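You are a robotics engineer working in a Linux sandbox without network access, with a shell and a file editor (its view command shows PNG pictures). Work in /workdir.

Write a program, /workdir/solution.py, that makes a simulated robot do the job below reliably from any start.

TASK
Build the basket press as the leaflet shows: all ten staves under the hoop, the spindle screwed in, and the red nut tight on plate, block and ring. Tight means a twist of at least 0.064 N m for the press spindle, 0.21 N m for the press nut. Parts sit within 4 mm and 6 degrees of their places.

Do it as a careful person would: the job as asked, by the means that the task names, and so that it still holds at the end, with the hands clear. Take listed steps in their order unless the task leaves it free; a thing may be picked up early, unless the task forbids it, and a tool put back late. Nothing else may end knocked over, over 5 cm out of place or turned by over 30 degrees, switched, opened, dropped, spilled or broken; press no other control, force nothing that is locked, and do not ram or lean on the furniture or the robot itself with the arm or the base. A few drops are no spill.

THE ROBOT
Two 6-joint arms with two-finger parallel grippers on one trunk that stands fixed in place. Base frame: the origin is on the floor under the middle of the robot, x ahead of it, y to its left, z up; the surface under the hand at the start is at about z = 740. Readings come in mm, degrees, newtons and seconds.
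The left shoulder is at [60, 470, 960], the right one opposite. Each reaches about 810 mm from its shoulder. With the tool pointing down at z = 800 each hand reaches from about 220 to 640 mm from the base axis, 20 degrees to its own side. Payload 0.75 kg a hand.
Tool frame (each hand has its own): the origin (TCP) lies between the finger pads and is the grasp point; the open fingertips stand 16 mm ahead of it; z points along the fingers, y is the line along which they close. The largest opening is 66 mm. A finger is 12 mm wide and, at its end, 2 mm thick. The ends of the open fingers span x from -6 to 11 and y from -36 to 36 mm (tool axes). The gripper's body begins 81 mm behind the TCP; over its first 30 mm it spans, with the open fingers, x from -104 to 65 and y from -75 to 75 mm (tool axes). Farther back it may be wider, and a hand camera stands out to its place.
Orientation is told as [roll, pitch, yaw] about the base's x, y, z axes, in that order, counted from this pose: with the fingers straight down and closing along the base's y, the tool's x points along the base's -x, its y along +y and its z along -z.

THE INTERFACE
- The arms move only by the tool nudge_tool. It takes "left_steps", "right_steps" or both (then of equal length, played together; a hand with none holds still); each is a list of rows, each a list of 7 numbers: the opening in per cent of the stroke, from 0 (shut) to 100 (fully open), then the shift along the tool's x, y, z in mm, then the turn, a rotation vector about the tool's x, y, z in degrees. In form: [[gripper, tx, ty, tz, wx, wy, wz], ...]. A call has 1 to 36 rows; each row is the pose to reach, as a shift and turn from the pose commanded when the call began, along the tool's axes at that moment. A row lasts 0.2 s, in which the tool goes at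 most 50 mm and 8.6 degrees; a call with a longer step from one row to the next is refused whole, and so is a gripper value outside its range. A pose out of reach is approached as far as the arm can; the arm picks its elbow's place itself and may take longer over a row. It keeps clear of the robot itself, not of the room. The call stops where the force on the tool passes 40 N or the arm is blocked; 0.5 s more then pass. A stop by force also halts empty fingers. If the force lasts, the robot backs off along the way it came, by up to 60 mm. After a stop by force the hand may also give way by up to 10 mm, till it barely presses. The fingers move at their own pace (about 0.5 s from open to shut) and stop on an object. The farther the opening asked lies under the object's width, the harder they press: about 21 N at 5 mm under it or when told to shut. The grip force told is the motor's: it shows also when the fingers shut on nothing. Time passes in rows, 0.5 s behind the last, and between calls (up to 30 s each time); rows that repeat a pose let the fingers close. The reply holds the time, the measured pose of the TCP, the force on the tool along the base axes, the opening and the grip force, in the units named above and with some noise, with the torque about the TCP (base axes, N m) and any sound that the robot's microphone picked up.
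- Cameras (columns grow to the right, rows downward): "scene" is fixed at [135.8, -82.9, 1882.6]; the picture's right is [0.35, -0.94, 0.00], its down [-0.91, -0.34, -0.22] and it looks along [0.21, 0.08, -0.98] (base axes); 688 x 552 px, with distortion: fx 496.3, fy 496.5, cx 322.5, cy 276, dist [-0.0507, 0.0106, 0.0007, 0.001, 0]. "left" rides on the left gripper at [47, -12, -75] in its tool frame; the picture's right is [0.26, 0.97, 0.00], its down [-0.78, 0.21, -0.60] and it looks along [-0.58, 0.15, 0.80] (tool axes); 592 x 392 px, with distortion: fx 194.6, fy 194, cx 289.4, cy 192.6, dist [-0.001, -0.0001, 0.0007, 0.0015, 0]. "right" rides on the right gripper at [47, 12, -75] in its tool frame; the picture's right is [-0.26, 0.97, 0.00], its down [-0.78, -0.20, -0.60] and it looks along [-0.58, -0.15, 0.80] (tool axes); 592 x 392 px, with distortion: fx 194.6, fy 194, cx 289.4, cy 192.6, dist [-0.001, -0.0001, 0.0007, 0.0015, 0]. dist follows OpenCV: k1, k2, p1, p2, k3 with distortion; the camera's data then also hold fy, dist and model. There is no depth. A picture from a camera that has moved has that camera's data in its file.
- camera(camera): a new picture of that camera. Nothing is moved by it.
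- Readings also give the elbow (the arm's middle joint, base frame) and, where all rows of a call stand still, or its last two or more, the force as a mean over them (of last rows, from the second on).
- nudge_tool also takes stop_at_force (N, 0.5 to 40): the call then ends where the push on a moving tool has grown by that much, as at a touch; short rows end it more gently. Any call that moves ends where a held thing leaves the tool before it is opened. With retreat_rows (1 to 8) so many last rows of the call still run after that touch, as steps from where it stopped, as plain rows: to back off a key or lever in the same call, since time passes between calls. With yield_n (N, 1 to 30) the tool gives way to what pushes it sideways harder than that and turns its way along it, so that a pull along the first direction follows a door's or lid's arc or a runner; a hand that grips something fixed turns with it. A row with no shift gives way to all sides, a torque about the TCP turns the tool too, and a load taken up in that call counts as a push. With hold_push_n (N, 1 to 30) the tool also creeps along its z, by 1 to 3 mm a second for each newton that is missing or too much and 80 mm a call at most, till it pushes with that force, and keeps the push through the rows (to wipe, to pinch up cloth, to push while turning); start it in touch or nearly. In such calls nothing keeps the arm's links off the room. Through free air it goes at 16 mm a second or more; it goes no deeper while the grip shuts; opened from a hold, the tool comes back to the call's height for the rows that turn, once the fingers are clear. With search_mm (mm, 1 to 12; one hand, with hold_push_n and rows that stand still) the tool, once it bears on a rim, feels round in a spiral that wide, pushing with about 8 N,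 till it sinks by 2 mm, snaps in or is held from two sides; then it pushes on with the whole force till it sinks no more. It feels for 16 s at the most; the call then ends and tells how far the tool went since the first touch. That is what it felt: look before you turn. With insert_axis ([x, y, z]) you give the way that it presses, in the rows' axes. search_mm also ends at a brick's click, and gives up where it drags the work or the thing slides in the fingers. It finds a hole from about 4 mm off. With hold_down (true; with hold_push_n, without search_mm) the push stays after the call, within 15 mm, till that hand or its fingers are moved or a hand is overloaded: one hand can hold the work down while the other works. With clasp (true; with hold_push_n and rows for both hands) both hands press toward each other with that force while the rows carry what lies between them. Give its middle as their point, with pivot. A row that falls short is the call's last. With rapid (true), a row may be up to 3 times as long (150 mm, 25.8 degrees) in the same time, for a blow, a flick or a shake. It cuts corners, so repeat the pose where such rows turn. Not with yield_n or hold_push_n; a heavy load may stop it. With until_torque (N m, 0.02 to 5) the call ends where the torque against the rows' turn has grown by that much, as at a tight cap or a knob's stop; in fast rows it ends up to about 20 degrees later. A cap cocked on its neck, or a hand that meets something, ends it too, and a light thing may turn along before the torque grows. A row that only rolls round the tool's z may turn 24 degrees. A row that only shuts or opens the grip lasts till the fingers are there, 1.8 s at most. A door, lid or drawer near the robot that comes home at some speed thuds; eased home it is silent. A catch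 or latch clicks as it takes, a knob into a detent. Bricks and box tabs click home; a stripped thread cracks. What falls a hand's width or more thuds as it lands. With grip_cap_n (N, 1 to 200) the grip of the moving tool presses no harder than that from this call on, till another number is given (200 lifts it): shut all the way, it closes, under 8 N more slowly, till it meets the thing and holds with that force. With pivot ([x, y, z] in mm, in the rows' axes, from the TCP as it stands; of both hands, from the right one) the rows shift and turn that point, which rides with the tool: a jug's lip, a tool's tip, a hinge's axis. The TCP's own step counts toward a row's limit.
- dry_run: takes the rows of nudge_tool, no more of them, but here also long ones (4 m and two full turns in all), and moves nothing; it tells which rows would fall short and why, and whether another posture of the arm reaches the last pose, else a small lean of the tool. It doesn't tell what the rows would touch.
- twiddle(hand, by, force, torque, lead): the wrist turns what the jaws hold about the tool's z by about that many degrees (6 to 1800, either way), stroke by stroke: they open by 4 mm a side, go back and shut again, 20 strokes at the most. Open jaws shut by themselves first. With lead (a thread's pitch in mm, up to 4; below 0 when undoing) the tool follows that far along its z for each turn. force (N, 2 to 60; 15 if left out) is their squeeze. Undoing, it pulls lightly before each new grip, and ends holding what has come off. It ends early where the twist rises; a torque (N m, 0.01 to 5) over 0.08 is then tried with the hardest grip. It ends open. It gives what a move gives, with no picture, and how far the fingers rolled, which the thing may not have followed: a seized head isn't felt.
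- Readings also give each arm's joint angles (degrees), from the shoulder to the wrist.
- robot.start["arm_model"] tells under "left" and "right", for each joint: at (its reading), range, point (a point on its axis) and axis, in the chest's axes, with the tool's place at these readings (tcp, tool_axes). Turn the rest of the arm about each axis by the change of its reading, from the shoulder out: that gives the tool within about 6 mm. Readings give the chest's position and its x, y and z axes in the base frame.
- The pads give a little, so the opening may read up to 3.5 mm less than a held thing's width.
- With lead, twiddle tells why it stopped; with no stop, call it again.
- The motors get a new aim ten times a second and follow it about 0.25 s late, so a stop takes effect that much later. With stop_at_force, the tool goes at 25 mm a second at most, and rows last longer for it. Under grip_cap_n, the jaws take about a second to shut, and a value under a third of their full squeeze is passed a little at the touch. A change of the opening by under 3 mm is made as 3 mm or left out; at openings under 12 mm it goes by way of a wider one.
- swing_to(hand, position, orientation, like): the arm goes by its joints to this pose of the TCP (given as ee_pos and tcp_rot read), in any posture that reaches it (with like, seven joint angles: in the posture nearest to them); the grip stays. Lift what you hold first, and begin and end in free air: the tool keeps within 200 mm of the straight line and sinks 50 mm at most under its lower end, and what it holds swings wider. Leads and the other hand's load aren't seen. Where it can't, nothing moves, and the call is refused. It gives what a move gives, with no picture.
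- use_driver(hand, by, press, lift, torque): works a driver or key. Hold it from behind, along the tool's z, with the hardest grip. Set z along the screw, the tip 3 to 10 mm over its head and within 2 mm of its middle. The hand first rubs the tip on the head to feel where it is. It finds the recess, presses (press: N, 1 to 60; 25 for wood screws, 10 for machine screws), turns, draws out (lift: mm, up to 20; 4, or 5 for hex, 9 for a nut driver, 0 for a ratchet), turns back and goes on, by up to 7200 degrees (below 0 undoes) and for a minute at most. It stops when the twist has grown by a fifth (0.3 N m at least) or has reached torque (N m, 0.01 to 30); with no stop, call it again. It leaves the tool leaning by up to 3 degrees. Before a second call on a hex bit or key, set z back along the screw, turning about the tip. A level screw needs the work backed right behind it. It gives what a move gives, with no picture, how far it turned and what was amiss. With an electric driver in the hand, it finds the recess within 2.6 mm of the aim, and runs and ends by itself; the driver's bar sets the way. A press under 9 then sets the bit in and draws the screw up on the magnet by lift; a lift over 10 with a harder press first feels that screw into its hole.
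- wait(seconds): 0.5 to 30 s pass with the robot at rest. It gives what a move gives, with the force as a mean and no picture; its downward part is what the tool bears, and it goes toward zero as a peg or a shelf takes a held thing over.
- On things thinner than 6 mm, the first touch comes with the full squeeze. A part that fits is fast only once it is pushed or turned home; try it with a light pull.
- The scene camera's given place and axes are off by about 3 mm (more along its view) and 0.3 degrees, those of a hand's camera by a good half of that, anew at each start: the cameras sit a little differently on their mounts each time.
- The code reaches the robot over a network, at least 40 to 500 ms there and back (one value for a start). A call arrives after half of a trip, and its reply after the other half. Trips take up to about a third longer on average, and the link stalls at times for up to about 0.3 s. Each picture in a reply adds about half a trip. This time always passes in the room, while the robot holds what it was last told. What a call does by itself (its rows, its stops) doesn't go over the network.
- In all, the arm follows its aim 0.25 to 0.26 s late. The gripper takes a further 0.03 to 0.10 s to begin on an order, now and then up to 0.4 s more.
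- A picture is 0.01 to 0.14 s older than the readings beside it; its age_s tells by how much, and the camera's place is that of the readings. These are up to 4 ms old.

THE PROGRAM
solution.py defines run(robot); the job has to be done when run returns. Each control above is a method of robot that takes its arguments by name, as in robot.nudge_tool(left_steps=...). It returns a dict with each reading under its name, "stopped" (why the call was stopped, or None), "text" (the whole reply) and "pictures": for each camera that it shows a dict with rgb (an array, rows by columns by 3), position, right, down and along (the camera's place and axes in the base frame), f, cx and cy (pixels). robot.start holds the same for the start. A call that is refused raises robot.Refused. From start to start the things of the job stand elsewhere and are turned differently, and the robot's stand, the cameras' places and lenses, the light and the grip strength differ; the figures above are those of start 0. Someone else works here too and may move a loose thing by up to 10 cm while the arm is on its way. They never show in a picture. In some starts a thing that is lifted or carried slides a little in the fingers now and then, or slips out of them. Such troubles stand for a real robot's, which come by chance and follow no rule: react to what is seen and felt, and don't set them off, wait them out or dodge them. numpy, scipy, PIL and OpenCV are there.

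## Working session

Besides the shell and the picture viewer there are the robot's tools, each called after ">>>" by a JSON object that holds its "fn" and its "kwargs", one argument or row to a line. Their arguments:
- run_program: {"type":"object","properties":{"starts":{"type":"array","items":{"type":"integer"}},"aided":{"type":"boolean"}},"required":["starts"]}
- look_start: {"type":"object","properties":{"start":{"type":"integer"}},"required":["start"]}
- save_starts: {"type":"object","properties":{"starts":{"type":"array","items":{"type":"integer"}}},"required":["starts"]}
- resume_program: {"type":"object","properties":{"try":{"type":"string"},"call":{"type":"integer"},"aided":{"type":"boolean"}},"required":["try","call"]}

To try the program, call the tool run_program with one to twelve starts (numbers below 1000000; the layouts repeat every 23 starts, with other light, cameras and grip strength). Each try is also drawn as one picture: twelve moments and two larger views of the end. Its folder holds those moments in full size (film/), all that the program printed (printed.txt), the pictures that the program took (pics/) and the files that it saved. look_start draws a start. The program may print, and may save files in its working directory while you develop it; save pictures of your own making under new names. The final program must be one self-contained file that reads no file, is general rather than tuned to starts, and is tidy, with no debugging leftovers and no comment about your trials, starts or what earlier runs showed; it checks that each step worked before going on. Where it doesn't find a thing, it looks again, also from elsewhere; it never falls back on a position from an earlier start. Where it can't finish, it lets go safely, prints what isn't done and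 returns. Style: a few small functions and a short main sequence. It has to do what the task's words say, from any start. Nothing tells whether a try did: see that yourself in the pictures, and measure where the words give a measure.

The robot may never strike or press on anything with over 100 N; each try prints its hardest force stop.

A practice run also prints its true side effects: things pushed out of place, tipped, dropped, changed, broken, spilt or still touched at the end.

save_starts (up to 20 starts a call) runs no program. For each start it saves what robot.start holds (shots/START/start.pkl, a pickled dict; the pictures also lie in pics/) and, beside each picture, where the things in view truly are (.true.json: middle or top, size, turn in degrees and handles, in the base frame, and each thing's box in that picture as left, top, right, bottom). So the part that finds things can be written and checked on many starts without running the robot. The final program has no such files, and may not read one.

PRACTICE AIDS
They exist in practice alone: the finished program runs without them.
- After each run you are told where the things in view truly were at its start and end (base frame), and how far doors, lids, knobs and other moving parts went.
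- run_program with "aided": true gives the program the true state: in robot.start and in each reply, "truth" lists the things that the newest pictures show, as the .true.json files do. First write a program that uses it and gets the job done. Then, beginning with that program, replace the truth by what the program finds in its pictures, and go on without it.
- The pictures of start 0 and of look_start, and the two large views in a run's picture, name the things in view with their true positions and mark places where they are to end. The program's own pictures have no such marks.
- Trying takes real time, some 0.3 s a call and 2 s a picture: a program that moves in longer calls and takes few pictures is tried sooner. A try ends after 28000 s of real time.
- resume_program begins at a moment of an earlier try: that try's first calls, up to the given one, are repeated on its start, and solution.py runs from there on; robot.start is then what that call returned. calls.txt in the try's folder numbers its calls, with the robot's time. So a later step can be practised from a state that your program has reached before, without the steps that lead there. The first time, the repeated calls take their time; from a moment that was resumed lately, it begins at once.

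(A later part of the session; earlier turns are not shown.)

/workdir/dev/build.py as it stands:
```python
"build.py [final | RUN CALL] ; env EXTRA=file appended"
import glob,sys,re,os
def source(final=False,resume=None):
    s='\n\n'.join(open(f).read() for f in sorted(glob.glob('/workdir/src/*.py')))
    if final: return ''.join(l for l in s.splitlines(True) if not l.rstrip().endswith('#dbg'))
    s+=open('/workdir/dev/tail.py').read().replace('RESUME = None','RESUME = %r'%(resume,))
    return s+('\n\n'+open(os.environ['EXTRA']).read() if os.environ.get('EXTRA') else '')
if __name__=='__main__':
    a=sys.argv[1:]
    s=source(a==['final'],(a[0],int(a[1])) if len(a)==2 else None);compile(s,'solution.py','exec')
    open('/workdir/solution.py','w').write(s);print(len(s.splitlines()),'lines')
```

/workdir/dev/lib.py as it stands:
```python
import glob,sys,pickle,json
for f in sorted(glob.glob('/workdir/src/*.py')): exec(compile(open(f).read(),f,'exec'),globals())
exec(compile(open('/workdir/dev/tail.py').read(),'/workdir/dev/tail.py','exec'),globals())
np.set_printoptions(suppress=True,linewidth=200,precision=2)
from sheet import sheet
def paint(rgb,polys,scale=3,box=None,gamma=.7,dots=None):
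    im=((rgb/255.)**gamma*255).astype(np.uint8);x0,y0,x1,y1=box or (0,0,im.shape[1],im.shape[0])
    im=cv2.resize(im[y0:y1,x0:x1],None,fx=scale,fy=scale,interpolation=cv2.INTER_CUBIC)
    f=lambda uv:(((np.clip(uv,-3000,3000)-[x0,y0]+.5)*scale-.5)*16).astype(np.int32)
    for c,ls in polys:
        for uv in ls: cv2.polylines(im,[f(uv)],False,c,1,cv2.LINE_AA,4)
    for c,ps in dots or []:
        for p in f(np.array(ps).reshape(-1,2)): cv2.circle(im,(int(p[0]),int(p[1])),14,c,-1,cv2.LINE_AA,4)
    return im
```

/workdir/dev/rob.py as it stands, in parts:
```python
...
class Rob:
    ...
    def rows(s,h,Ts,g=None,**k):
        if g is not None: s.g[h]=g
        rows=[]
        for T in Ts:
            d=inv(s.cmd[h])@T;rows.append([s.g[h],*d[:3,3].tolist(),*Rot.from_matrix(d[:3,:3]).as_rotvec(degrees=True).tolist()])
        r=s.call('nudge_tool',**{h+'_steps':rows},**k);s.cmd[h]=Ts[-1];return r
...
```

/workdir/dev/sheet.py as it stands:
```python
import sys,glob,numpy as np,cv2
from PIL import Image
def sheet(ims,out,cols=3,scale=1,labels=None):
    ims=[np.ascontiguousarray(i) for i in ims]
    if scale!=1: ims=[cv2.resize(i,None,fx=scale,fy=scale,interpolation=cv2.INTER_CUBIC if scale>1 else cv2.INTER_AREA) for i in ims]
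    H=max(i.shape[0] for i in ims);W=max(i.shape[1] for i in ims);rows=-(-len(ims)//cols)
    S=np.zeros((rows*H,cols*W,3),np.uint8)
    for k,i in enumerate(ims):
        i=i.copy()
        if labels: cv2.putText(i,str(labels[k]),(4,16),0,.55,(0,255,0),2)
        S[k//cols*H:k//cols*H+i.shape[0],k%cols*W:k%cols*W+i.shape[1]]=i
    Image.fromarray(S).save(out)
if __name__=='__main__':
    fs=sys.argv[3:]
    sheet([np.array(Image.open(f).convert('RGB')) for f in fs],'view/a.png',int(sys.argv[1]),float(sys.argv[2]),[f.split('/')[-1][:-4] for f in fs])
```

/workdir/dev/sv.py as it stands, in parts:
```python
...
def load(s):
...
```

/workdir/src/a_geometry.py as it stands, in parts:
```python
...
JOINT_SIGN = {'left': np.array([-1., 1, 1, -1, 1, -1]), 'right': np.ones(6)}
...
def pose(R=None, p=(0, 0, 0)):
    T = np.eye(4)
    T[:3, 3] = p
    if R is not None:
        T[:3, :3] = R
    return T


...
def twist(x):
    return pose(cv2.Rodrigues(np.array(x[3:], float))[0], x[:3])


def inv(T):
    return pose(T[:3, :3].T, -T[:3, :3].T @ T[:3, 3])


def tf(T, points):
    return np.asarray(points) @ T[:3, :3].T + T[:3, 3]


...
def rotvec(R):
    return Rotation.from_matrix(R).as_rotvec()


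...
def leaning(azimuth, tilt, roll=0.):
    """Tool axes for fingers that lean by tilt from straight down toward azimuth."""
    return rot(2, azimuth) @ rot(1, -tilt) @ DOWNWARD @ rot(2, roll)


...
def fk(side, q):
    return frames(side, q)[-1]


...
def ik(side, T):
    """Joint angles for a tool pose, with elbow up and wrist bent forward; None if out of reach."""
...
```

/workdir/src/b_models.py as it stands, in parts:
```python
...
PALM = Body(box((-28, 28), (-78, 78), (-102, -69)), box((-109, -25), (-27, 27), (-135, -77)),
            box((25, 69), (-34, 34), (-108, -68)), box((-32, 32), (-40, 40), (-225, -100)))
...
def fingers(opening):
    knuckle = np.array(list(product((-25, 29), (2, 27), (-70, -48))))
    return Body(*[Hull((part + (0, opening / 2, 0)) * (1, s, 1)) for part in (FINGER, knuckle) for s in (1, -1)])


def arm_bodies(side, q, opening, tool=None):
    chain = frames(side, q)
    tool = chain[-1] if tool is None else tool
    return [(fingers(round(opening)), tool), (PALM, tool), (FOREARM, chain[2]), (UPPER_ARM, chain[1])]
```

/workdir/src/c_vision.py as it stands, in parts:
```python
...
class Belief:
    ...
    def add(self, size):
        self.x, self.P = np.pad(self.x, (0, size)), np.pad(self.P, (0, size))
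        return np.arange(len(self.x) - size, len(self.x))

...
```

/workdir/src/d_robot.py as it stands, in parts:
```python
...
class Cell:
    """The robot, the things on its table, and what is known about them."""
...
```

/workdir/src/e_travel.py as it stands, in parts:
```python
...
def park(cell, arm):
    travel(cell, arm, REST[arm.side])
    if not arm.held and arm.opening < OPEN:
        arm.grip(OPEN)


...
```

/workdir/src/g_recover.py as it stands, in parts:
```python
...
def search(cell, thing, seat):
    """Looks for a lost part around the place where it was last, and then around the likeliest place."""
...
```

```bash
cd /workdir; python3 - <<'E'
import pickle,numpy as np
np.set_printoptions(suppress=True,precision=1,linewidth=200)
for run,a,b in (('040_start45',24,30),('040_start38',38,41)):
    log=pickle.load(open(f'/workdir/runs/{run}/log.pkl','rb'))
    for n,name,k,r in log:
        if a<=n<=b and name!='camera':
            s='left' if 'left_steps' in k else 'right';rows=np.array(k[s+'_steps'])
            print(n,len(rows),'first',rows[0],'last',rows[-1],r.get('refused') or (r[s+'_ee_pos'],r[s+'_joint angles'],[l[:200] for l in r['text'].split('\n') if not l.startswith(('left','right','time','chest'))]))
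st=pickle.load(open('/workdir/runs/040_start45/start.pkl','rb'))
print([j['range'] for j in st['arm_model']['left']['joints']] if 'joints' in st['arm_model']['left'] else st['arm_model']['left'])
E
```

```text
24 36 first [100.    2.8   5.5   8.3  -2.1  -0.1   3.4] last [100.    9.8  64.6 116.6 -74.5  26.  151.7] ([376.7, 128.7, 884.2], [68.9, 27.4, 0.0, 120.0, -101.1, 61.5, -43.0], [])
25 16 first [100.   -3.    2.8  -1.3  -1.4   0.7   4. ] last [100.  -71.8  44.4 -41.9 -23.1  14.4  61.9] ([311.0, 101.1, 822.8], [71.7, 32.4, 0.0, 132.9, -134.3, 59.2, -74.3], [])
27 36 first [100.   18.7 -20.3  -3.7   2.    1.8  -2.4] last [ 100.  -208.1  -43.7 -125.6   65.1  -65.1 -108.2] ([298.4, 348.3, 811.6], [53.8, 18.6, 0.0, 133.2, -45.4, 58.1, -25.4], [])
28 36 first [100.   -1.5  -6.5   0.7   2.3  -1.   -3.4] last [ 100.   -99.2  -29.7 -126.1  100.2   -6.2 -109.8] ([233.4, 350.7, 796.7], [46.9, 16.6, 0.0, 133.3, -15.4, 57.7, -9.2], [])
28 34 first [ 100.   -75.4  -71.3 -103.4   67.7    4.   -81.4] last [ 100.  -145.3  131.1 -119.9  -95.2  -53.6   78.4] row 1 steps farther than a row can; nothing moved
29 10 first [100.    5.8 -15.4  -2.9   0.1  -0.   -0.2] last [ 100.    35.6 -140.1  -18.6    0.2   -0.6   -0.3] ([233.4, 350.8, 796.8], [46.8, 16.6, 0.0, 133.4, -15.4, 57.7, -9.0], [])
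30 29 first [100.   -0.2   8.1 -15.8   0.6  -1.7  -4. ] last [ 100.   168.7   70.7 -238.8   20.1  -23.5  -66. ] ([263.7, 401.8, 1091.2], [18.3, -27.0, 0.0, 110.0, 0.3, 96.9, 19.5], [])
38 32 first [100.   15.7  -3.3  15.   -0.3   4.8   2. ] last [100.   71.6 -85.4 116.  -19.2  92.7 145.3] ([441.9, -274.6, 852.4], [10.9, 25.4, 0.0, 138.5, 135.8, 59.1, 74.3], [])
40 36 first [100.    9.9 -14.1  -2.2   1.4   0.8  -1.6] last [ 100.   -31.2   47.4 -177.3  -36.3   91.7   76.7] ([189.5, -256.5, 836.9], [26.3, 11.9, 0.0, 140.2, 50.8, 60.0, 69.4], [])
40 21 first [ 100.  -101.8   67.  -170.9   43.7 -101.9  -82.7] last [100.   58.3 153.1 -66.1 -54.1  90.9  79.2] row 1 steps farther than a row can; nothing moved
41 10 first [100.    6.8 -15.3  -6.4   0.4  -0.   -0.2] last [ 100.    67.2 -119.7  -65.3    1.6    0.4   -1.8] ([117.7, -273.1, 965.0], [31.6, -22.0, 0.0, 143.7, 44.2, 80.3, 92.6], [])
{'at': [26.49, 0.0, 0.0, 84.81, 0.05, 96.05, 26.37], 'range': [[-175.0, 175.0], [-104.0, 70.0], [0.0, 0.0], [2.0, 178.0], [-175.0, 175.0], [-105.0, 126.0], [-175.0, 175.0]], 'point': [[60.0, 470.0, -48.0], [60.0, 470.0, 0.0], [60.0, 470.0, 0.0], [113.3, 443.4, 300.0], [291.6, 354.6, 318.1], [380.7, 310.2, 327.1], [379.3, 310.8, 222.4]], 'axis': [[0.0, 0.0, -1.0], [0.446, 0.895, 0.0], [0.0, 0.0, 0.0], [0.446, 0.895, 0.0], [-0.8914, 0.4442, -0.0904], [0.4461, 0.895, -0.0009], [0.0139, -0.0059, 0.9999]], 'slides': [False, False, False, False, False, False, False], 'tcp': [378.0, 311.4, 127.4], 'tool_axes': [[-0.9999, 0.0014, 0.0131], [0.0015, 1.0, 0.0059], [-0.0131, 0.0059, -0.9999]]}
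```

```bash
cd /workdir; export OMP_NUM_THREADS=1; python3 - <<'E'
import sys;sys.path.insert(0,'dev')
from lib import *
np.set_printoptions(suppress=True,precision=0,linewidth=200)
for run,a,b in (('040_start45',27,30),('040_start38',40,41)):
    log=pickle.load(open(f'/workdir/runs/{run}/log.pkl','rb'))
    prev=None
    for n,name,k,r in log:
        if a<=n<=b and name!='camera' and 'refused' not in r:
            s='left' if 'left_steps' in k else 'right';rows=np.array(k[s+'_steps'])
            print(n,[l[:260] for l in r['text'].split('\n') if not re.match(r'(left|right)_|time|chest',l)] if (re:=__import__('re')) else 0, r['text'].count('out of reach'))
            if n==a:
                q=radians(np.delete(prev[s+'_joint angles'],2))*JOINT_SIGN[s];A=fk(s,q)
                for row in rows[::3]:
                    T=A@twist(np.r_[row[1:4],radians(row[4:])]);print('   ',np.degrees(ik(s,T)),T[:3,3])
                print(r['text'][-700:])
        if name!='camera' and 'refused' not in r: prev=r
E
```

```text
27 ["left joints allow a turn about the tool's z of: [150.0, -200.0]"] 0
    [-72.  29. 133. 134.  59.  74.] [312.  92. 849.]
    [-71.  23. 133. 130.  59.  72.] [328.  99. 893.]
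    [-69.  22. 133. 122.  59.  67.] [345. 128. 888.]
    [-68.  22. 133. 114.  59.  63.] [357. 157. 882.]
    [-66.  21. 133. 106.  59.  59.] [365. 187. 874.]
    [-64.  21. 133.  98.  59.  54.] [369. 216. 867.]
    [-63.  20. 133.  90.  58.  50.] [367. 244. 859.]
    [-61.  20. 133.  82.  58.  45.] [363. 269. 850.]
    [-60.  19. 133.  74.  58.  41.] [354. 292. 842.]
    [-58.  19. 133.  66.  58.  37.] [342. 313. 834.]
    [-56.  18. 133.  58.  58.  32.] [327. 329. 826.]
    [-55.  18. 133.  50.  58.  28.] [311. 342. 819.]
, 41.4, -112.5]
left_contact_force: [1.1, -2.3, -1.3]
left_wrist_torque: [0.12, -0.01, 0.0]
left_gripper_width: 66.1
left_finger_force: 0.0
left_joint angles: [53.8, 18.6, 0.0, 133.2, -45.4, 58.1, -25.4]
left_elbow: [149.9, 347.0, 1224.9]
right_ee_pos: [268.8, -401.2, 1088.3]
right_tcp_rot: [-0.4, 0.4, 0.0]
right_contact_force: [0.5, 0.0, 0.1]
right_wrist_torque: [0.02, -0.02, 0.01]
right_gripper_width: 66.1
right_finger_force: 0.0
right_joint angles: [18.4, -25.8, 0.0, 109.6, -0.2, 96.6, 18.3]
right_elbow: [-13.3, -494.0, 1256.1]
left joints allow a turn about the tool's z of: [150.0, -200.0]
chest position: [-0.0, -0.1, 959.9]
chest axes: [[1.0, 0.0, 0.0], [0.0, 1.0, 0.0], [0.0, 0.0, 1.0]]
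28 ["left hand out of reach, approached as far as the arm can: row 13 (row 13: the arm would meet the robot's body; short by 8.0 mm and 6.0 degrees)", "left joints allow a turn about the tool's z of: [160.0, -180.0]"] 1
29 ["left hand out of reach, approached as far as the arm can: row 1 (row 1: the arm would meet the robot's body; short by 17.0 mm and 0.0 degrees)", "left joints allow a turn about the tool's z of: [160.0, -180.0]"] 1
30 ["left joints allow a turn about the tool's z of: [190.0, -150.0]"] 0
40 ["right hand out of reach, approached as far as the arm can: row 19 (row 19: the arm would meet the robot's body; short by 20.0 mm and 8.0 degrees)", "right joints allow a turn about the tool's z of: [80.0, 0.0]"] 1
    [ 11.  23. 138. 135.  59.  75.] [ 446. -274.  870.]
    [ 12.  17. 138. 131.  59.  74.] [ 438. -257.  911.]
    [ 15.  16. 139. 113.  60.  73.] [ 378. -220.  897.]
    [ 18.  15. 139.  95.  60.  71.] [ 314. -205.  879.]
    [ 22.  14. 139.  78.  60.  70.] [ 255. -212.  859.]
    [ 25.  14. 140.  60.  60.  69.] [ 207. -238.  841.]
    [ 28.  13. 140.  42.  60.  67.] [ 176. -277.  825.]
    [ 31.  12. 141.  25.  60.  66.] [ 165. -323.  814.]
    [ 34.  11. 141.   7.  60.  64.] [ 174. -367.  809.]
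    [ 37.  10. 141. -11.  60.  63.] [ 201. -402.  812.]
    [ 41.   9. 142. -28.  60.  62.] [ 241. -423.  823.]
    [ 44.   9. 142. -46.  60.  60.] [ 288. -424.  841.]
_joint angles: [18.3, -26.1, 0.0, 109.5, -0.2, 96.5, 18.3]
left_elbow: [-15.0, 495.0, 1256.0]
right_ee_pos: [189.5, -256.5, 836.9]
right_tcp_rot: [-32.8, 33.8, -92.5]
right_contact_force: [4.6, 3.7, 6.5]
right_wrist_torque: [-0.07, 0.24, -0.17]
right_gripper_width: 66.0
right_finger_force: 0.0
right_joint angles: [26.3, 11.9, 0.0, 140.2, 50.8, 60.0, 69.4]
right_elbow: [167.1, -417.1, 1241.1]
right hand out of reach, approached as far as the arm can: row 19 (row 19: the arm would meet the robot's body; short by 20.0 mm and 8.0 degrees)
right joints allow a turn about the tool's z of: [80.0, 0.0]
chest position: [-0.2, 0.1, 960.1]
chest axes: [[1.0, 0.0, 0.0], [0.0, 1.0, 0.0], [0.0, 0.0, 1.0]]
41 ["right joints allow a turn about the tool's z of: [80.0, -260.0]"] 0
```

```bash
cd /workdir; export OMP_NUM_THREADS=1; cat > dev/body.py <<'E'
from lib import *
import re
np.set_printoptions(suppress=True,precision=0,linewidth=200)
seen=set()
for f in sorted(glob.glob('/workdir/runs/0[34]*/log.pkl')):
    log=pickle.load(open(f,'rb'))
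    for n,name,k,r in log:
        t=r.get('text','')
        if name=='nudge_tool' and 'out of reach' in t:
            s='left' if 'left_steps' in k else 'right';why=re.search(r'row \d+: ([^;]*)',t)[1]
            q=radians(np.delete(r[s+'_joint angles'],2))*JOINT_SIGN[s];key=(f,why,tuple(np.round(q*3)))
            if key in seen: continue
            seen.add(key)
            out=[]
            for b,T in arm_bodies(s,q,r[s+'_gripper_width']):
                c=tf(T,b.cloud);out.append(c[c[:,0].argmin()])
            print(f.split('/')[-2],n,s[0],why[:40],np.degrees(q),*out[:3])
E
cd dev; python3 body.py | head -50
```

```text
031_start1 30 l the arm would meet the robot's body [-83.  46.  82.  80.  74. 109.] [226. -33. 836.] [ 83. -16. 895.] [  53.  244. 1111.]
035_start24 28 l the arm would meet the robot's body [-82.  47.  81.  79.  74. 110.] [229. -31. 833.] [ 85. -18. 893.] [  54.  242. 1108.]
035_start27 29 l the arm would meet the robot's body [-81.  43.  89.  77.  76. 104.] [235.  -0. 836.] [ 91.   2. 898.] [  57.  255. 1128.]
035_start32 44 r the arm would meet the robot's body [  83.   52.   69.  -77.   72. -116.] [222.  76. 834.] [ 81.  51. 899.] [  53. -227. 1079.]
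036_start47 34 l the arm would meet the robot's body [-80.  49.  82.  76.  75. 104.] [246. -18. 813.] [104. -18. 878.] [  64.  239. 1103.]
036_start47 160 l the arm is stretched [-40.  60.  15.  -7.  88.  22.] [476.  69. 997.] [ 440.   61. 1028.] [ 240.  274. 1082.]
036_start50 30 l the arm would meet the robot's body [-82.  43.  90.  77.  75. 104.] [231.   0. 836.] [ 88.   4. 899.] [  55.  256. 1130.]
036_start54 124 l the arm is stretched [-37.  56.  13. -18.  97.  42.] [ 463.   99. 1039.] [ 428.  102. 1061.] [ 240.  291. 1102.]
036_start64 41 r the arm would meet the robot's body [  84.   51.   71.  -76.   70. -113.] [211.  79. 839.] [ 73.  49. 907.] [  49. -231. 1087.]
040_start37 906 r the arm would meet the robot's body [ 75.   5. 138. -37.  33.  92.] [ 141. -170.  882.] [  83. -182. 1025.] [  38. -414. 1250.]
040_start37 913 r the arm would meet the robot's body [ 65.   4. 139. -23.  28. -51.] [ 155. -233.  877.] [  89. -170.  934.] [  45. -415. 1252.]
040_start37 935 r the arm would meet the robot's body [  64.    9.  133.   -1.   37. -115.] [ 166. -250.  880.] [  81. -236.  944.] [  58. -394. 1243.]
040_start37 942 r the arm would meet the robot's body [  64.   10.  132.   -1.   37. -115.] [ 167. -247.  877.] [  82. -233.  941.] [  60. -388. 1241.]
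040_start37 957 r the arm would meet the robot's body [ 64.   4. 137. -10.  30. -74.] [ 154. -236.  884.] [  84. -182.  945.] [  47. -414. 1250.]
040_start37 987 r the arm would meet the robot's body [  64.   19.  132.  -20.   23. -113.] [ 178. -157.  830.] [  91. -199.  878.] [  78. -349. 1226.]
040_start38 40 r the arm would meet the robot's body [ 26.  12. 140.  51.  60.  69.] [ 150. -261.  839.] [ 158. -334.  904.] [ 118. -401. 1244.]
040_start45 28 l the arm would meet the robot's body [-47.  17. 133.  15.  58.   9.] [175. 329. 850.] [161. 311. 866.] [ 105.  369. 1232.]
040_start45 56 l the arm would meet the robot's body [-48.  15. 134.  16.  58.  10.] [173. 330. 854.] [158. 313. 871.] [ 100.  372. 1234.]
040_start45 82 l the arm would meet the robot's body [-48.  16. 134.  16.  58.   9.] [174. 329. 851.] [159. 312. 867.] [ 102.  370. 1233.]
```

View /workdir/runs/040_start45/film.png

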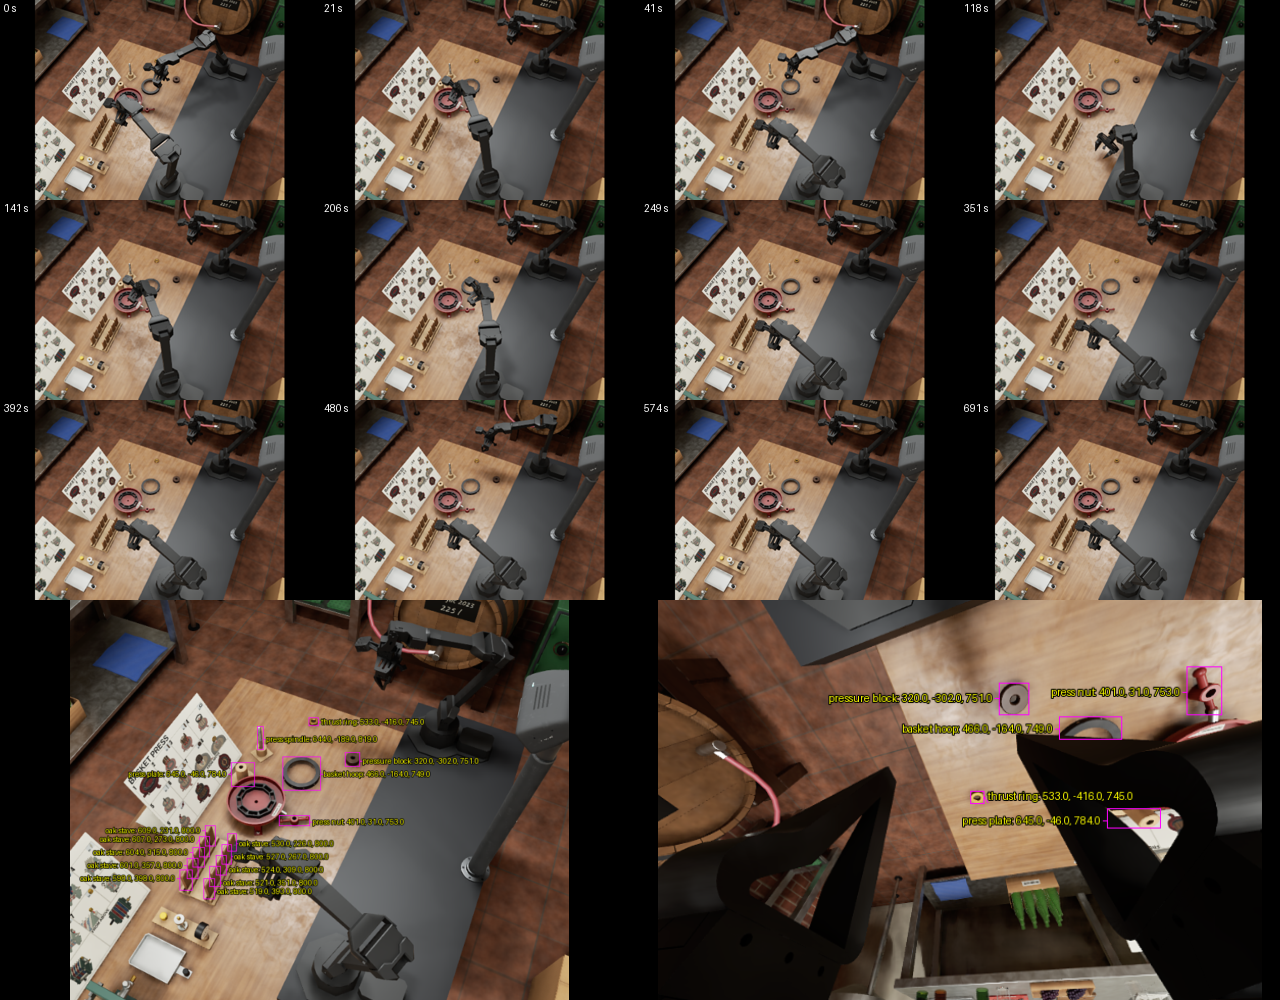

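```bash
cd /workdir; cat > dev/x_body.py <<'E'
import re


def job(robot):
    cell = Cell(robot)
    arm = cell.arms[1]
    park(cell, cell.arms[0])
    park(cell, arm)
    A = fk('right', arm.aim)
    def probe(label, poses):
        rows = [inv(A) @ T for T in poses]
        r = robot.robot.dry_run(right_steps=[[100, *T[:3, 3].tolist(), *np.degrees(rotvec(T[:3, :3])).tolist()] for T in rows])
        m = re.search(r'row (\d+): ([^;]*)', r['text'])
        if not m:
            return print(label, 'free', r['text'][:80])
        T = poses[int(m[1]) - 1]
        c = np.vstack([tf(T, b.cloud) for b in (fingers(66), PALM)])
        print(label, m[1], m[2][:30], T[:3, 3], 'min x below', [(z, int(c[c[:, 2] < z, 0].min())) for z in (780, 820, 850, 880, 920, 1000) if (c[:, 2] < z).any()], 'min z behind', [(x, int(c[c[:, 0] < x, 2].min())) for x in (100, 150, 200) if (c[:, 0] < x).any()])
    for y in (-50, -200, -320):
        for z in (765, 800, 840, 870, 900):
            R = leaning(radians(90), radians(0))
            probe((y, z), [pose(R, (330, y, 1000)), pose(R, (330, y, z))] + [pose(R, (x, y, z)) for x in range(300, 30, -8)])
    for x in (120, 60, 0):
        for y in (0, -200):
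            R = leaning(radians(90), radians(0))
            probe(('down', x, y), [pose(R, (330, y, 1050)), pose(R, (x, y, 1050))] + [pose(R, (x, y, z)) for z in range(1000, 760, -8)])
E
EXTRA=dev/x_body.py python3 dev/build.py
```

```text
2307 lines
```

>>> {"fn": "run_program", "kwargs": {
  "starts": [45],
  "aided": true
}}

```text
start 45: the program ran to its end; ended at 16 s after 23 calls; force stops 0; side effects: none; picture: runs/041_start45/film.png
truly, at the start (base frame, mm): oak stave middle [519.0, 393.0, 800.0], turned -86.0 degrees; oak stave middle [521.0, 351.0, 800.0], turned -86.0 degrees; oak stave middle [524.0, 309.0, 800.0], turned -86.0 degrees; oak stave middle [527.0, 267.0, 800.0], turned -86.0 degrees; oak stave middle [530.0, 226.0, 800.0], turned -86.0 degrees; oak stave middle [598.0, 398.0, 800.0], turned -86.0 degrees; oak stave middle [601.0, 357.0, 800.0], turned -86.0 degrees; oak stave middle [604.0, 315.0, 800.0], turned -86.0 degrees; oak stave middle [607.0, 273.0, 800.0], turned -86.0 degrees; oak stave middle [609.0, 231.0, 800.0], turned -86.0 degrees; basket hoop middle [466.0, -164.0, 749.0], turned 14.0 degrees; press plate middle [645.0, -46.0, 784.0], turned -180.0 degrees; pressure block middle [320.0, -302.0, 751.0], turned -93.0 degrees; thrust ring middle [533.0, -416.0, 745.0], turned 49.0 degrees; press spindle middle [644.0, -189.0, 819.0], turned -114.0 degrees; press nut middle [401.0, 31.0, 753.0], turned -59.0 degrees
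truly, at the end (base frame, mm): oak stave middle [519.0, 393.0, 800.0], turned -86.0 degrees; oak stave middle [521.0, 351.0, 800.0], turned -86.0 degrees; oak stave middle [524.0, 309.0, 800.0], turned -86.0 degrees; oak stave middle [527.0, 267.0, 800.0], turned -86.0 degrees; oak stave middle [530.0, 226.0, 800.0], turned -86.0 degrees; oak stave middle [598.0, 398.0, 800.0], turned -86.0 degrees; oak stave middle [601.0, 357.0, 800.0], turned -86.0 degrees; oak stave middle [604.0, 315.0, 800.0], turned -86.0 degrees; oak stave middle [607.0, 273.0, 800.0], turned -86.0 degrees; oak stave middle [609.0, 231.0, 800.0], turned -86.0 degrees; basket hoop middle [466.0, -164.0, 749.0], turned 14.0 degrees; press plate middle [645.0, -46.0, 784.0], turned -180.0 degrees; pressure block middle [320.0, -302.0, 751.0], turned -93.0 degrees; thrust ring middle [533.0, -416.0, 745.0], turned 49.0 degrees; press spindle middle [644.0, -189.0, 819.0], turned -114.0 degrees; press nut middle [401.0, 31.0, 753.0], turned -59.0 degrees
below [(780, 199), (820, 184), (850, 166), (880, 166), (920, 166), (1000, 166)] min z behind [(200, 776)]
(-50, 800) 12 the arm would meet the robot's [228. -50. 800.] min x below [(820, 181), (850, 168), (880, 150), (920, 150), (1000, 150)] min z behind [(200, 783)]
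(-50, 840) 14 the arm would meet the robot's [212. -50. 840.] min x below [(850, 169), (880, 158), (920, 134), (1000, 134)] min z behind [(150, 909), (200, 823)]
(-50, 870) free every row is in reach
(-50, 900) free every row is in reach
(-200, 765) 11 the arm would meet the robot's [ 236. -200.  765.] min x below [(780, 191), (820, 176), (850, 158), (880, 158), (920, 158), (1000, 158)] min z behind [(200, 753)]
(-200, 800) 12 the arm would meet the robot's [ 228. -200.  800.] min x below [(820, 181), (850, 168), (880, 150), (920, 150), (1000, 150)] min z behind [(200, 783)]
(-200, 840) 14 the arm would meet the robot's [ 212. -200.  840.] min x below [(850, 169), (880, 158), (920, 134), (1000, 134)] min z behind [(150, 909), (200, 823)]
(-200, 870) free every row is in reach
(-200, 900) free every row is in reach
(-320, 765) 12 the arm would meet the robot's [ 228. -320.  765.] min x below [(780, 183), (820, 168), (850, 150), (880, 150), (920, 150), (1000, 150)] min z behind [(200, 748)]
(-320, 800) 12 the arm would meet the robot's [ 228. -320.  800.] min x below [(820, 181), (850, 168), (880, 150), (920, 150), (1000, 150)] min z behind [(200, 783)]
(-320, 840) 14 the arm would meet the robot's [ 212. -320.  840.] min x below [(850, 169), (880, 158), (920, 134), (1000, 134)] min z behind [(150, 909), (200, 823)]
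(-320, 870) free every row is in reach
(-320, 900) free every row is in reach
('down', 120, 0) 1 the arm is stretched [ 330.    0. 1050.] min x below [] min z behind []
('down', 120, -200) 22 the arm would meet the robot's [ 120. -200.  848.] min x below [(850, 78), (880, 69), (920, 42), (1000, 42)] min z behind [(100, 831), (150, 831), (200, 831)]
('down', 60, 0) 1 the arm is stretched [ 330.    0. 1050.] min x below [] min z behind []
('down', 60, -200) 22 the arm would meet the robot's [  60. -200.  848.] min x below [(850, 18), (880, 9), (920, -18), (1000, -18)] min z behind [(100, 831), (150, 831), (200, 831)]
('down', 0, 0) 1 the arm is stretched [ 330.    0. 1050.] min x below [] min z behind []
('down', 0, -200) 22 the arm would meet the robot's [   0. -200.  848.] min x below [(850, -41), (880, -50), (920, -78), (1000, -78)] min z behind [(100, 831), (150, 831), (200, 831)]
```

```bash
cd /workdir; grep -E "INJECT|find hoop|searched|TROUBLE" runs/040_start38/o.txt | cut -c1-220 | head -12; python3 - <<'E'
import pickle
log=pickle.load(open('/workdir/runs/040_start38/log.pkl','rb'))
print([t for t in log[-1][3]['truth'] if 'hoop' in t['name']])
E
grep -E "find nut|fit nut|TROUBLE" runs/040_start37/o.txt | head -8 | cut -c1-220; ls runs/040_start38/pics | tail -12
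```

```text
  21   find hoop [(0.86, [394.0, -464.0])]
  40 TROUBLE a move was refused: row 1 steps farther than a row can; nothing moved t=171 cpu=65
  61   find hoop [(0.88, [394.0, -462.0])]
 890 INJECT hoop [ 516.5 -135.3  970.5] 0.0
 890 TROUBLE the hoop slipped from the fingers t=1690 cpu=308
 910   searched -1.00 None [5000.     0.   749.5] [0. 0. 1.] TRUE [ 441. -384.  749.] yaw -131 tilt 180 (mine [4559.   384.     0.5])
 929   find hoop [(0.43, [436.0, -384.0]), (0.29, [424.0, -406.0]), (0.34, [458.0, -396.0]), (0.23, [448.0, -362.0])]
 954   find hoop [(0.48, [436.0, -384.0]), (0.31, [424.0, -406.0]), (0.34, [454.0, -402.0]), (0.23, [448.0, -362.0])]
 959 TROUBLE not found: hoop t=1871 cpu=323
 978   searched -1.00 None [5000.    -0.3  749.5] [-0.  0.  1.] TRUE [ 441. -384.  749.] yaw -131 tilt 180 (mine [4559.   383.7    0.5])
 997   find hoop [(0.46, [436.0, -382.0]), (0.32, [424.0, -404.0]), (0.34, [454.0, -400.0]), (0.25, [454.0, -364.0])]
1022   find hoop [(0.46, [436.0, -384.0]), (0.31, [424.0, -406.0]), (0.4, [454.0, -402.0]), (0.28, [448.0, -362.0])]
[{'name': 'basket hoop', 'centre': [441.0, -384.0, 749.0], 'size': [138.0, 138.0, 19.0], 'yaw': -131.0, 'tilt': 180, 'foot_top_z': [740.0, 759.0]}]
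  24   find nut [(0.58, [338.0, 220.0]), (0.32, [690.0, 86.0]), (0.14, [644.0, -10.0]), (0.46, [542.0, 516.0])]
  27     fit nut 1 0.49* 0.49 0.44 l27:0.50/34
  30     fit nut 1 0.45* 0.45 0.17 l30:0.19/36
  52   find nut [(0.57, [346.0, 220.0]), (0.3, [692.0, 82.0]), (0.29, [696.0, -48.0]), (0.24, [666.0, 30.0])]
  55     fit nut 1 0.44* 0.46 0.46 l55:0.53/34
  55 TROUBLE not found: nut t=192 cpu=73
  75   find nut [(0.58, [338.0, 220.0]), (0.34, [692.0, 86.0]), (0.26, [664.0, 16.0]), (0.36, [544.0, 518.0])]
  77     fit nut 1 0.38* 0.41 0.49* l77:0.56/34
988_scene.json
988_scene.png
990_left.json
990_left.png
992_left.json
992_left.png
994_left.json
994_left.png
996_left.json
996_left.png
999_right.json
999_right.png
```

```bash
cd /workdir; python3 - <<'E'
import glob,re,collections,numpy as np
S=collections.defaultdict(list)
for f in sorted(glob.glob('runs/0[34]*/o.txt')):
    by=None
    for l in open(f):
        m=re.search(r'find (\w+) (\[.*\])',l)
        if m:
            t=eval(m[2]);b=max(t)
            if m[1]=='base': by=b[1][1]
            o=[x[0] for x in t if np.hypot(*np.subtract(x[1],b[1]))>45 and by is not None and x[1][1]<by+420]
            S[m[1]].append((b[0],max(o,default=0)))
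for k,v in S.items(): print(k,len(v),'lowest true',sorted(x[0] for x in v)[:12],'highest false',sorted(x[1] for x in v)[-6:])
E
for s in 36 37 40 41 42 43; do echo == $s; grep -E "INJECT|searched|TROUBLE|plan stave.*w(10|28)/t(-|[89]|1[0-9][0-9])" runs/040_start$s/o.txt | grep -v "slipped from" | cut -c1-170 | uniq -f1 | awk '/neither/{n++; if(n>1) next} {print}' | head -16; done
```

```text
base 60 lowest true [0.5, 0.53, 0.54, 0.55, 0.6, 0.63, 0.68, 0.68, 0.73, 0.73, 0.73, 0.74] highest false [0.71, 0.72, 0.72, 0.75, 0.76, 0.79]
leaflet 53 lowest true [0.61, 0.62, 0.73, 0.73, 0.76, 0.76, 0.77, 0.77, 0.78, 0.78, 0.78, 0.78] highest false [0.77, 0.77, 0.78, 0.78, 0.79, 0.8]
rack 53 lowest true [0.6, 0.61, 0.66, 0.66, 0.66, 0.66, 0.67, 0.67, 0.7, 0.71, 0.72, 0.72] highest false [0.6, 0.62, 0.62, 0.74, 0.77, 0.79]
hoop 66 lowest true [0.42, 0.43, 0.43, 0.44, 0.46, 0.46, 0.46, 0.48, 0.49, 0.49, 0.79, 0.79] highest false [0, 0, 0, 0, 0.21, 0.76]
plate 55 lowest true [0.56, 0.58, 0.58, 0.58, 0.59, 0.59, 0.59, 0.6, 0.6, 0.61, 0.61, 0.62] highest false [0.27, 0.27, 0.27, 0.3, 0.3, 0.36]
nut 56 lowest true [0.52, 0.55, 0.56, 0.56, 0.57, 0.57, 0.58, 0.58, 0.58, 0.59, 0.6, 0.6] highest false [0.44, 0.45, 0.46, 0.47, 0.48, 0.49]
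holder 53 lowest true [0.68, 0.71, 0.71, 0.71, 0.73, 0.74, 0.76, 0.76, 0.76, 0.77, 0.78, 0.8] highest false [0.25, 0.27, 0.29, 0.29, 0.3, 0.31]
block 53 lowest true [0.55, 0.56, 0.57, 0.58, 0.58, 0.6, 0.6, 0.6, 0.61, 0.61, 0.61, 0.61] highest false [0.31, 0.32, 0.33, 0.33, 0.36, 0.36]
ring 57 lowest true [0.54, 0.56, 0.58, 0.58, 0.59, 0.6, 0.6, 0.61, 0.61, 0.61, 0.61, 0.62] highest false [0.36, 0.38, 0.38, 0.39, 0.4, 0.44]
stave 10 lowest true [0.28, 0.33, 0.35, 0.36, 0.37, 0.37, 0.4, 0.4, 0.45, 0.47] highest false [0.31, 0.31, 0.31, 0.33, 0.35, 0.46]
spindle 2 lowest true [0.34, 0.38] highest false [0.24, 0.3]
== 36
  65 INJECT stave [582.8  86.5 894.8] 0.0
  85   searched 0.77 None [539.1  54.3 798.3] [-0.  -1.  -0.2] TRUE [546.  52. 798.] yaw 154 tilt 103 (mine [-6.9  2.3  0.3])
  85 plan stave R18/w28/t-60/z73/d5 to [583.7  71.5 782.3] t=301 cpu=128
 144 INJECT stave [593.6  40.  890. ] 0.0
 165   searched 0.71 None [662.  -44.9 744.9] [-0. -1. -0.] TRUE [669. -51. 745.] yaw -14 tilt 90 (mine [-7.   6.1 -0.1])
 280 INJECT stave [522.1 135.1 934.9] 0.0
 300   searched 0.80 None [463.5 162.5 744.9] [ 0. -1. -0.] TRUE [471. 161. 745.] yaw 100 tilt 90 (mine [-7.5  1.5 -0.1])
 434 INJECT stave [457.3  24.1 909.5] 0.0
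 453   searched 0.70 None [427.5 173.7 744.8] [-0. -1.  0.] TRUE [434. 172. 745.] yaw -144 tilt 90 (mine [-6.5  1.7 -0.2])
 530 INJECT stave [443.2  37.1 947.1] 0.0
 552   searched 0.71 None [366.2 127.2 757.9] [ 0.  -1.   0.3] TRUE [373. 126. 758.] yaw 22 tilt 106 (mine [-6.8  1.2 -0.1])
 807 TROUBLE neither hand can bring the stave to its place t=2018 cpu=627
== 37
  55 TROUBLE not found: nut t=192 cpu=73
 229 INJECT stave [530.4 124.5 927.9] 0.0
 249   searched 0.69 None [464.9 162.9 753.8] [ 1.  0. -0.] TRUE [467. 163. 754.] yaw 98 tilt 90 (mine [-2.1 -0.1 -0.2])
 406 INJECT stave [558.2 125.  859.5] 0.0
 427   searched 0.58 None [476.1 158.1 753.7] [ 1. -0. -0.] TRUE [477. 159. 754.] yaw -97 tilt 90 (mine [-0.9 -0.9 -0.3])
 443   searched 0.62 None [476.7 158.  753.5] [1. 0. 0.] TRUE [477. 159. 754.] yaw -97 tilt 90 (mine [-0.3 -1.  -0.5])
 798 INJECT spindle [ 539.2 -314.6  865.8] 12.9
 798 TROUBLE injected slip t=1889 cpu=489
 885   searched 0.58 None [ 249.4 -180.8  746.8] [ 1. -0.  0.] TRUE [ 253. -182.  747.] yaw 106 tilt 90 (mine [-3.6  1.2 -0.2])
 904   searched 0.57 None [ 250.7 -179.7  746.7] [ 1. -0.  0.] TRUE [ 253. -182.  747.] yaw 106 tilt 90 (mine [-2.3  2.3 -0.3])
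 907 TROUBLE the spindle is not where it was t=2234 cpu=601
 928 TROUBLE the fingers missed the spindle t=2275 cpu=608
 950 TROUBLE the fingers missed the spindle t=2315 cpu=614
 972 TROUBLE the fingers missed the spindle t=2360 cpu=625
== 40
 318 INJECT stave [599.9 222.7 951.7] 0.0
 339   searched 0.64 None [564.2 241.6 772.4] [ 0.  -0.9  0.4] TRUE [560. 247. 772.] yaw -59 tilt 70 (mine [ 4.2 -5.4  0.4])
 357   searched 0.67 None [564.5 241.9 771.9] [ 0.  -0.9  0.3] TRUE [560. 247. 772.] yaw -59 tilt 70 (mine [ 4.5 -5.1 -0.1])
 460 INJECT stave [579.9 243.1 914.7] 0.0
 481   searched 0.64 None [677.2 345.8 744.8] [-0. -1.  0.] TRUE [672. 352. 745.] yaw 167 tilt 90 (mine [ 5.2 -6.2 -0.2])
 497   searched 0.59 None [677.4 345.8 744.8] [-0. -1.  0.] TRUE [672. 352. 745.] yaw 167 tilt 90 (mine [ 5.4 -6.2 -0.2])
 512 INJECT stave [561.4 252.4 934.9] 0.0
 533   searched 0.78 None [582.3 307.  799.6] [ 0.  0. -1.] TRUE [577. 312. 800.] yaw -68 tilt 0 (mine [ 5.3 -5.  -0.4])
 583 TROUBLE neither hand can bring the stave to its place t=1316 cpu=416
== 41
 142 INJECT stave [ 491.3  148.4 1039.2] 0.0
 162   searched 0.62 None [711.6 190.6 752.9] [-0.7 -0.7 -0. ] TRUE [552. 233. 800.] yaw -109 tilt 0 (mine [159.6 -42.4 -47.1])
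 178   searched 0.56 None [724.5 143.3 784.2] [ 0.   0.5 -0.9] TRUE [606.  35. 832.] yaw -90 tilt 4 (mine [118.5 108.3 -47.8])
 310 INJECT stave [558.4 311.4 968.1] 0.0
 331   searched 0.65 None [574.9 377.9 809.2] [ 0.  -0.3 -0.9] TRUE [579. 382. 808.] yaw -111 tilt 20 (mine [-4.1 -4.1  1.2])
 345   searched 0.62 None [576.  379.6 810.1] [ 0.  -0.4 -0.9] TRUE [579. 382. 808.] yaw -111 tilt 20 (mine [-3.  -2.4  2.1])
 358 TROUBLE the fingers missed the stave t=908 cpu=330
 379   searched 0.53 None [591.7 366.3 800.1] [0. 0. 1.] TRUE [596. 373. 800.] yaw -109 tilt 6 (mine [-4.3 -6.7  0.1])
 393   searched 0.50 None [588.2 366.7 798.7] [ 0. -0.  1.] TRUE [596. 373. 800.] yaw -109 tilt 6 (mine [-7.8 -6.3 -1.3])
 533 INJECT stave [440.8  35.8 987.7] 0.0
 551   searched 0.84 None [398.5 -21.9 745.1] [-0. -1. -0.] TRUE [404. -19. 745.] yaw -28 tilt 90 (mine [-5.5 -2.9  0.1])
 631 TROUBLE neither hand can bring the stave to its place t=1492 cpu=605
 653   searched 0.44 None [723.8 142.  786.6] [-0.   0.4 -0.9] TRUE [592.  69. 832.] yaw 127 tilt 0 (mine [131.8  73.  -45.4])
 669   searched 0.57 None [726.8 142.8 784.8] [ 0.   0.5 -0.9] TRUE [592.  69. 832.] yaw 127 tilt 0 (mine [134.8  73.8 -47.2])
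 689   searched 0.46 None [703.8 178.6 760.1] [-1. -0. -0.] TRUE [592.  69. 832.] yaw 127 tilt 0 (mine [111.8 109.6 -71.9])
 703   searched 0.45 None [722.9 142.2 787. ] [ 0.   0.4 -0.9] TRUE [592.  69. 832.] yaw 127 tilt 0 (mine [130.9  73.2 -45. ])
== 42
  59 INJECT stave [482.1 185.8 928.2] 0.0
  78   searched 0.88 None [425.2  97.  745.1] [-0. -1.  0.] TRUE [429.  97. 745.] yaw -41 tilt 90 (mine [-3.8 -0.   0.1])
 481 TROUBLE neither hand can bring the stave to its place t=1135 cpu=1222
== 43
  54 INJECT stave [466.6 275.7 827.8] 0.0
  74   searched 0.79 rack [468.9 275.  799.4] [0. 0. 1.] TRUE [473. 273. 800.] yaw -113 tilt 1 (mine [-4.1  2.  -0.6])
 246 INJECT stave [514.  303.5 959.8] 0.0
 266   searched 0.75 None [541.1 362.8 753.8] [ 0. -1.  0.] TRUE [545. 363. 755.] yaw -33 tilt 90 (mine [-3.9 -0.2 -1.2])
 283 INJECT stave [ 435.4  139.9 1015.9] 0.0
 302   searched 0.75 None [469.4 218.7 760.6] [ 1.   0.  -0.1] TRUE [474. 218. 761.] yaw -112 tilt 82 (mine [-4.6  0.7 -0.4])
 302 plan stave L2/w10/t-0/z94/d0 to seat t=729 cpu=350
 352 INJECT stave [ 499.3  102.8 1040.8] 0.0
 371   searched 0.66 None [523.8  81.6 798.2] [ 0.  -1.   0.2] TRUE [529.  80. 798.] yaw 152 tilt 77 (mine [-5.2  1.6  0.2])
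 387   searched 0.70 None [524.1  81.5 798.1] [-0.  -1.  -0.2] TRUE [529.  80. 798.] yaw 152 tilt 77 (mine [-4.9  1.5  0.1])
 404 INJECT stave [462.8 236.4 976.5] 0.0
 422   searched 0.78 None [463.8 218.7 760.4] [ 1.  -0.  -0.1] TRUE [468. 218. 760.] yaw -112 tilt 82 (mine [-4.2  0.7  0.4])
 422 plan stave L2/w10/t-0/z94/d0 to [483.1  86.2 782.3] t=1114 cpu=944
 432 TROUBLE stopped in row 3 (left hand): the force on the tool passed its limit at 44 N (the readings are from after the stop); the commanded pose is now the measured o
 511 TROUBLE neither hand can bring the stave to its place t=1321 cpu=1393
```

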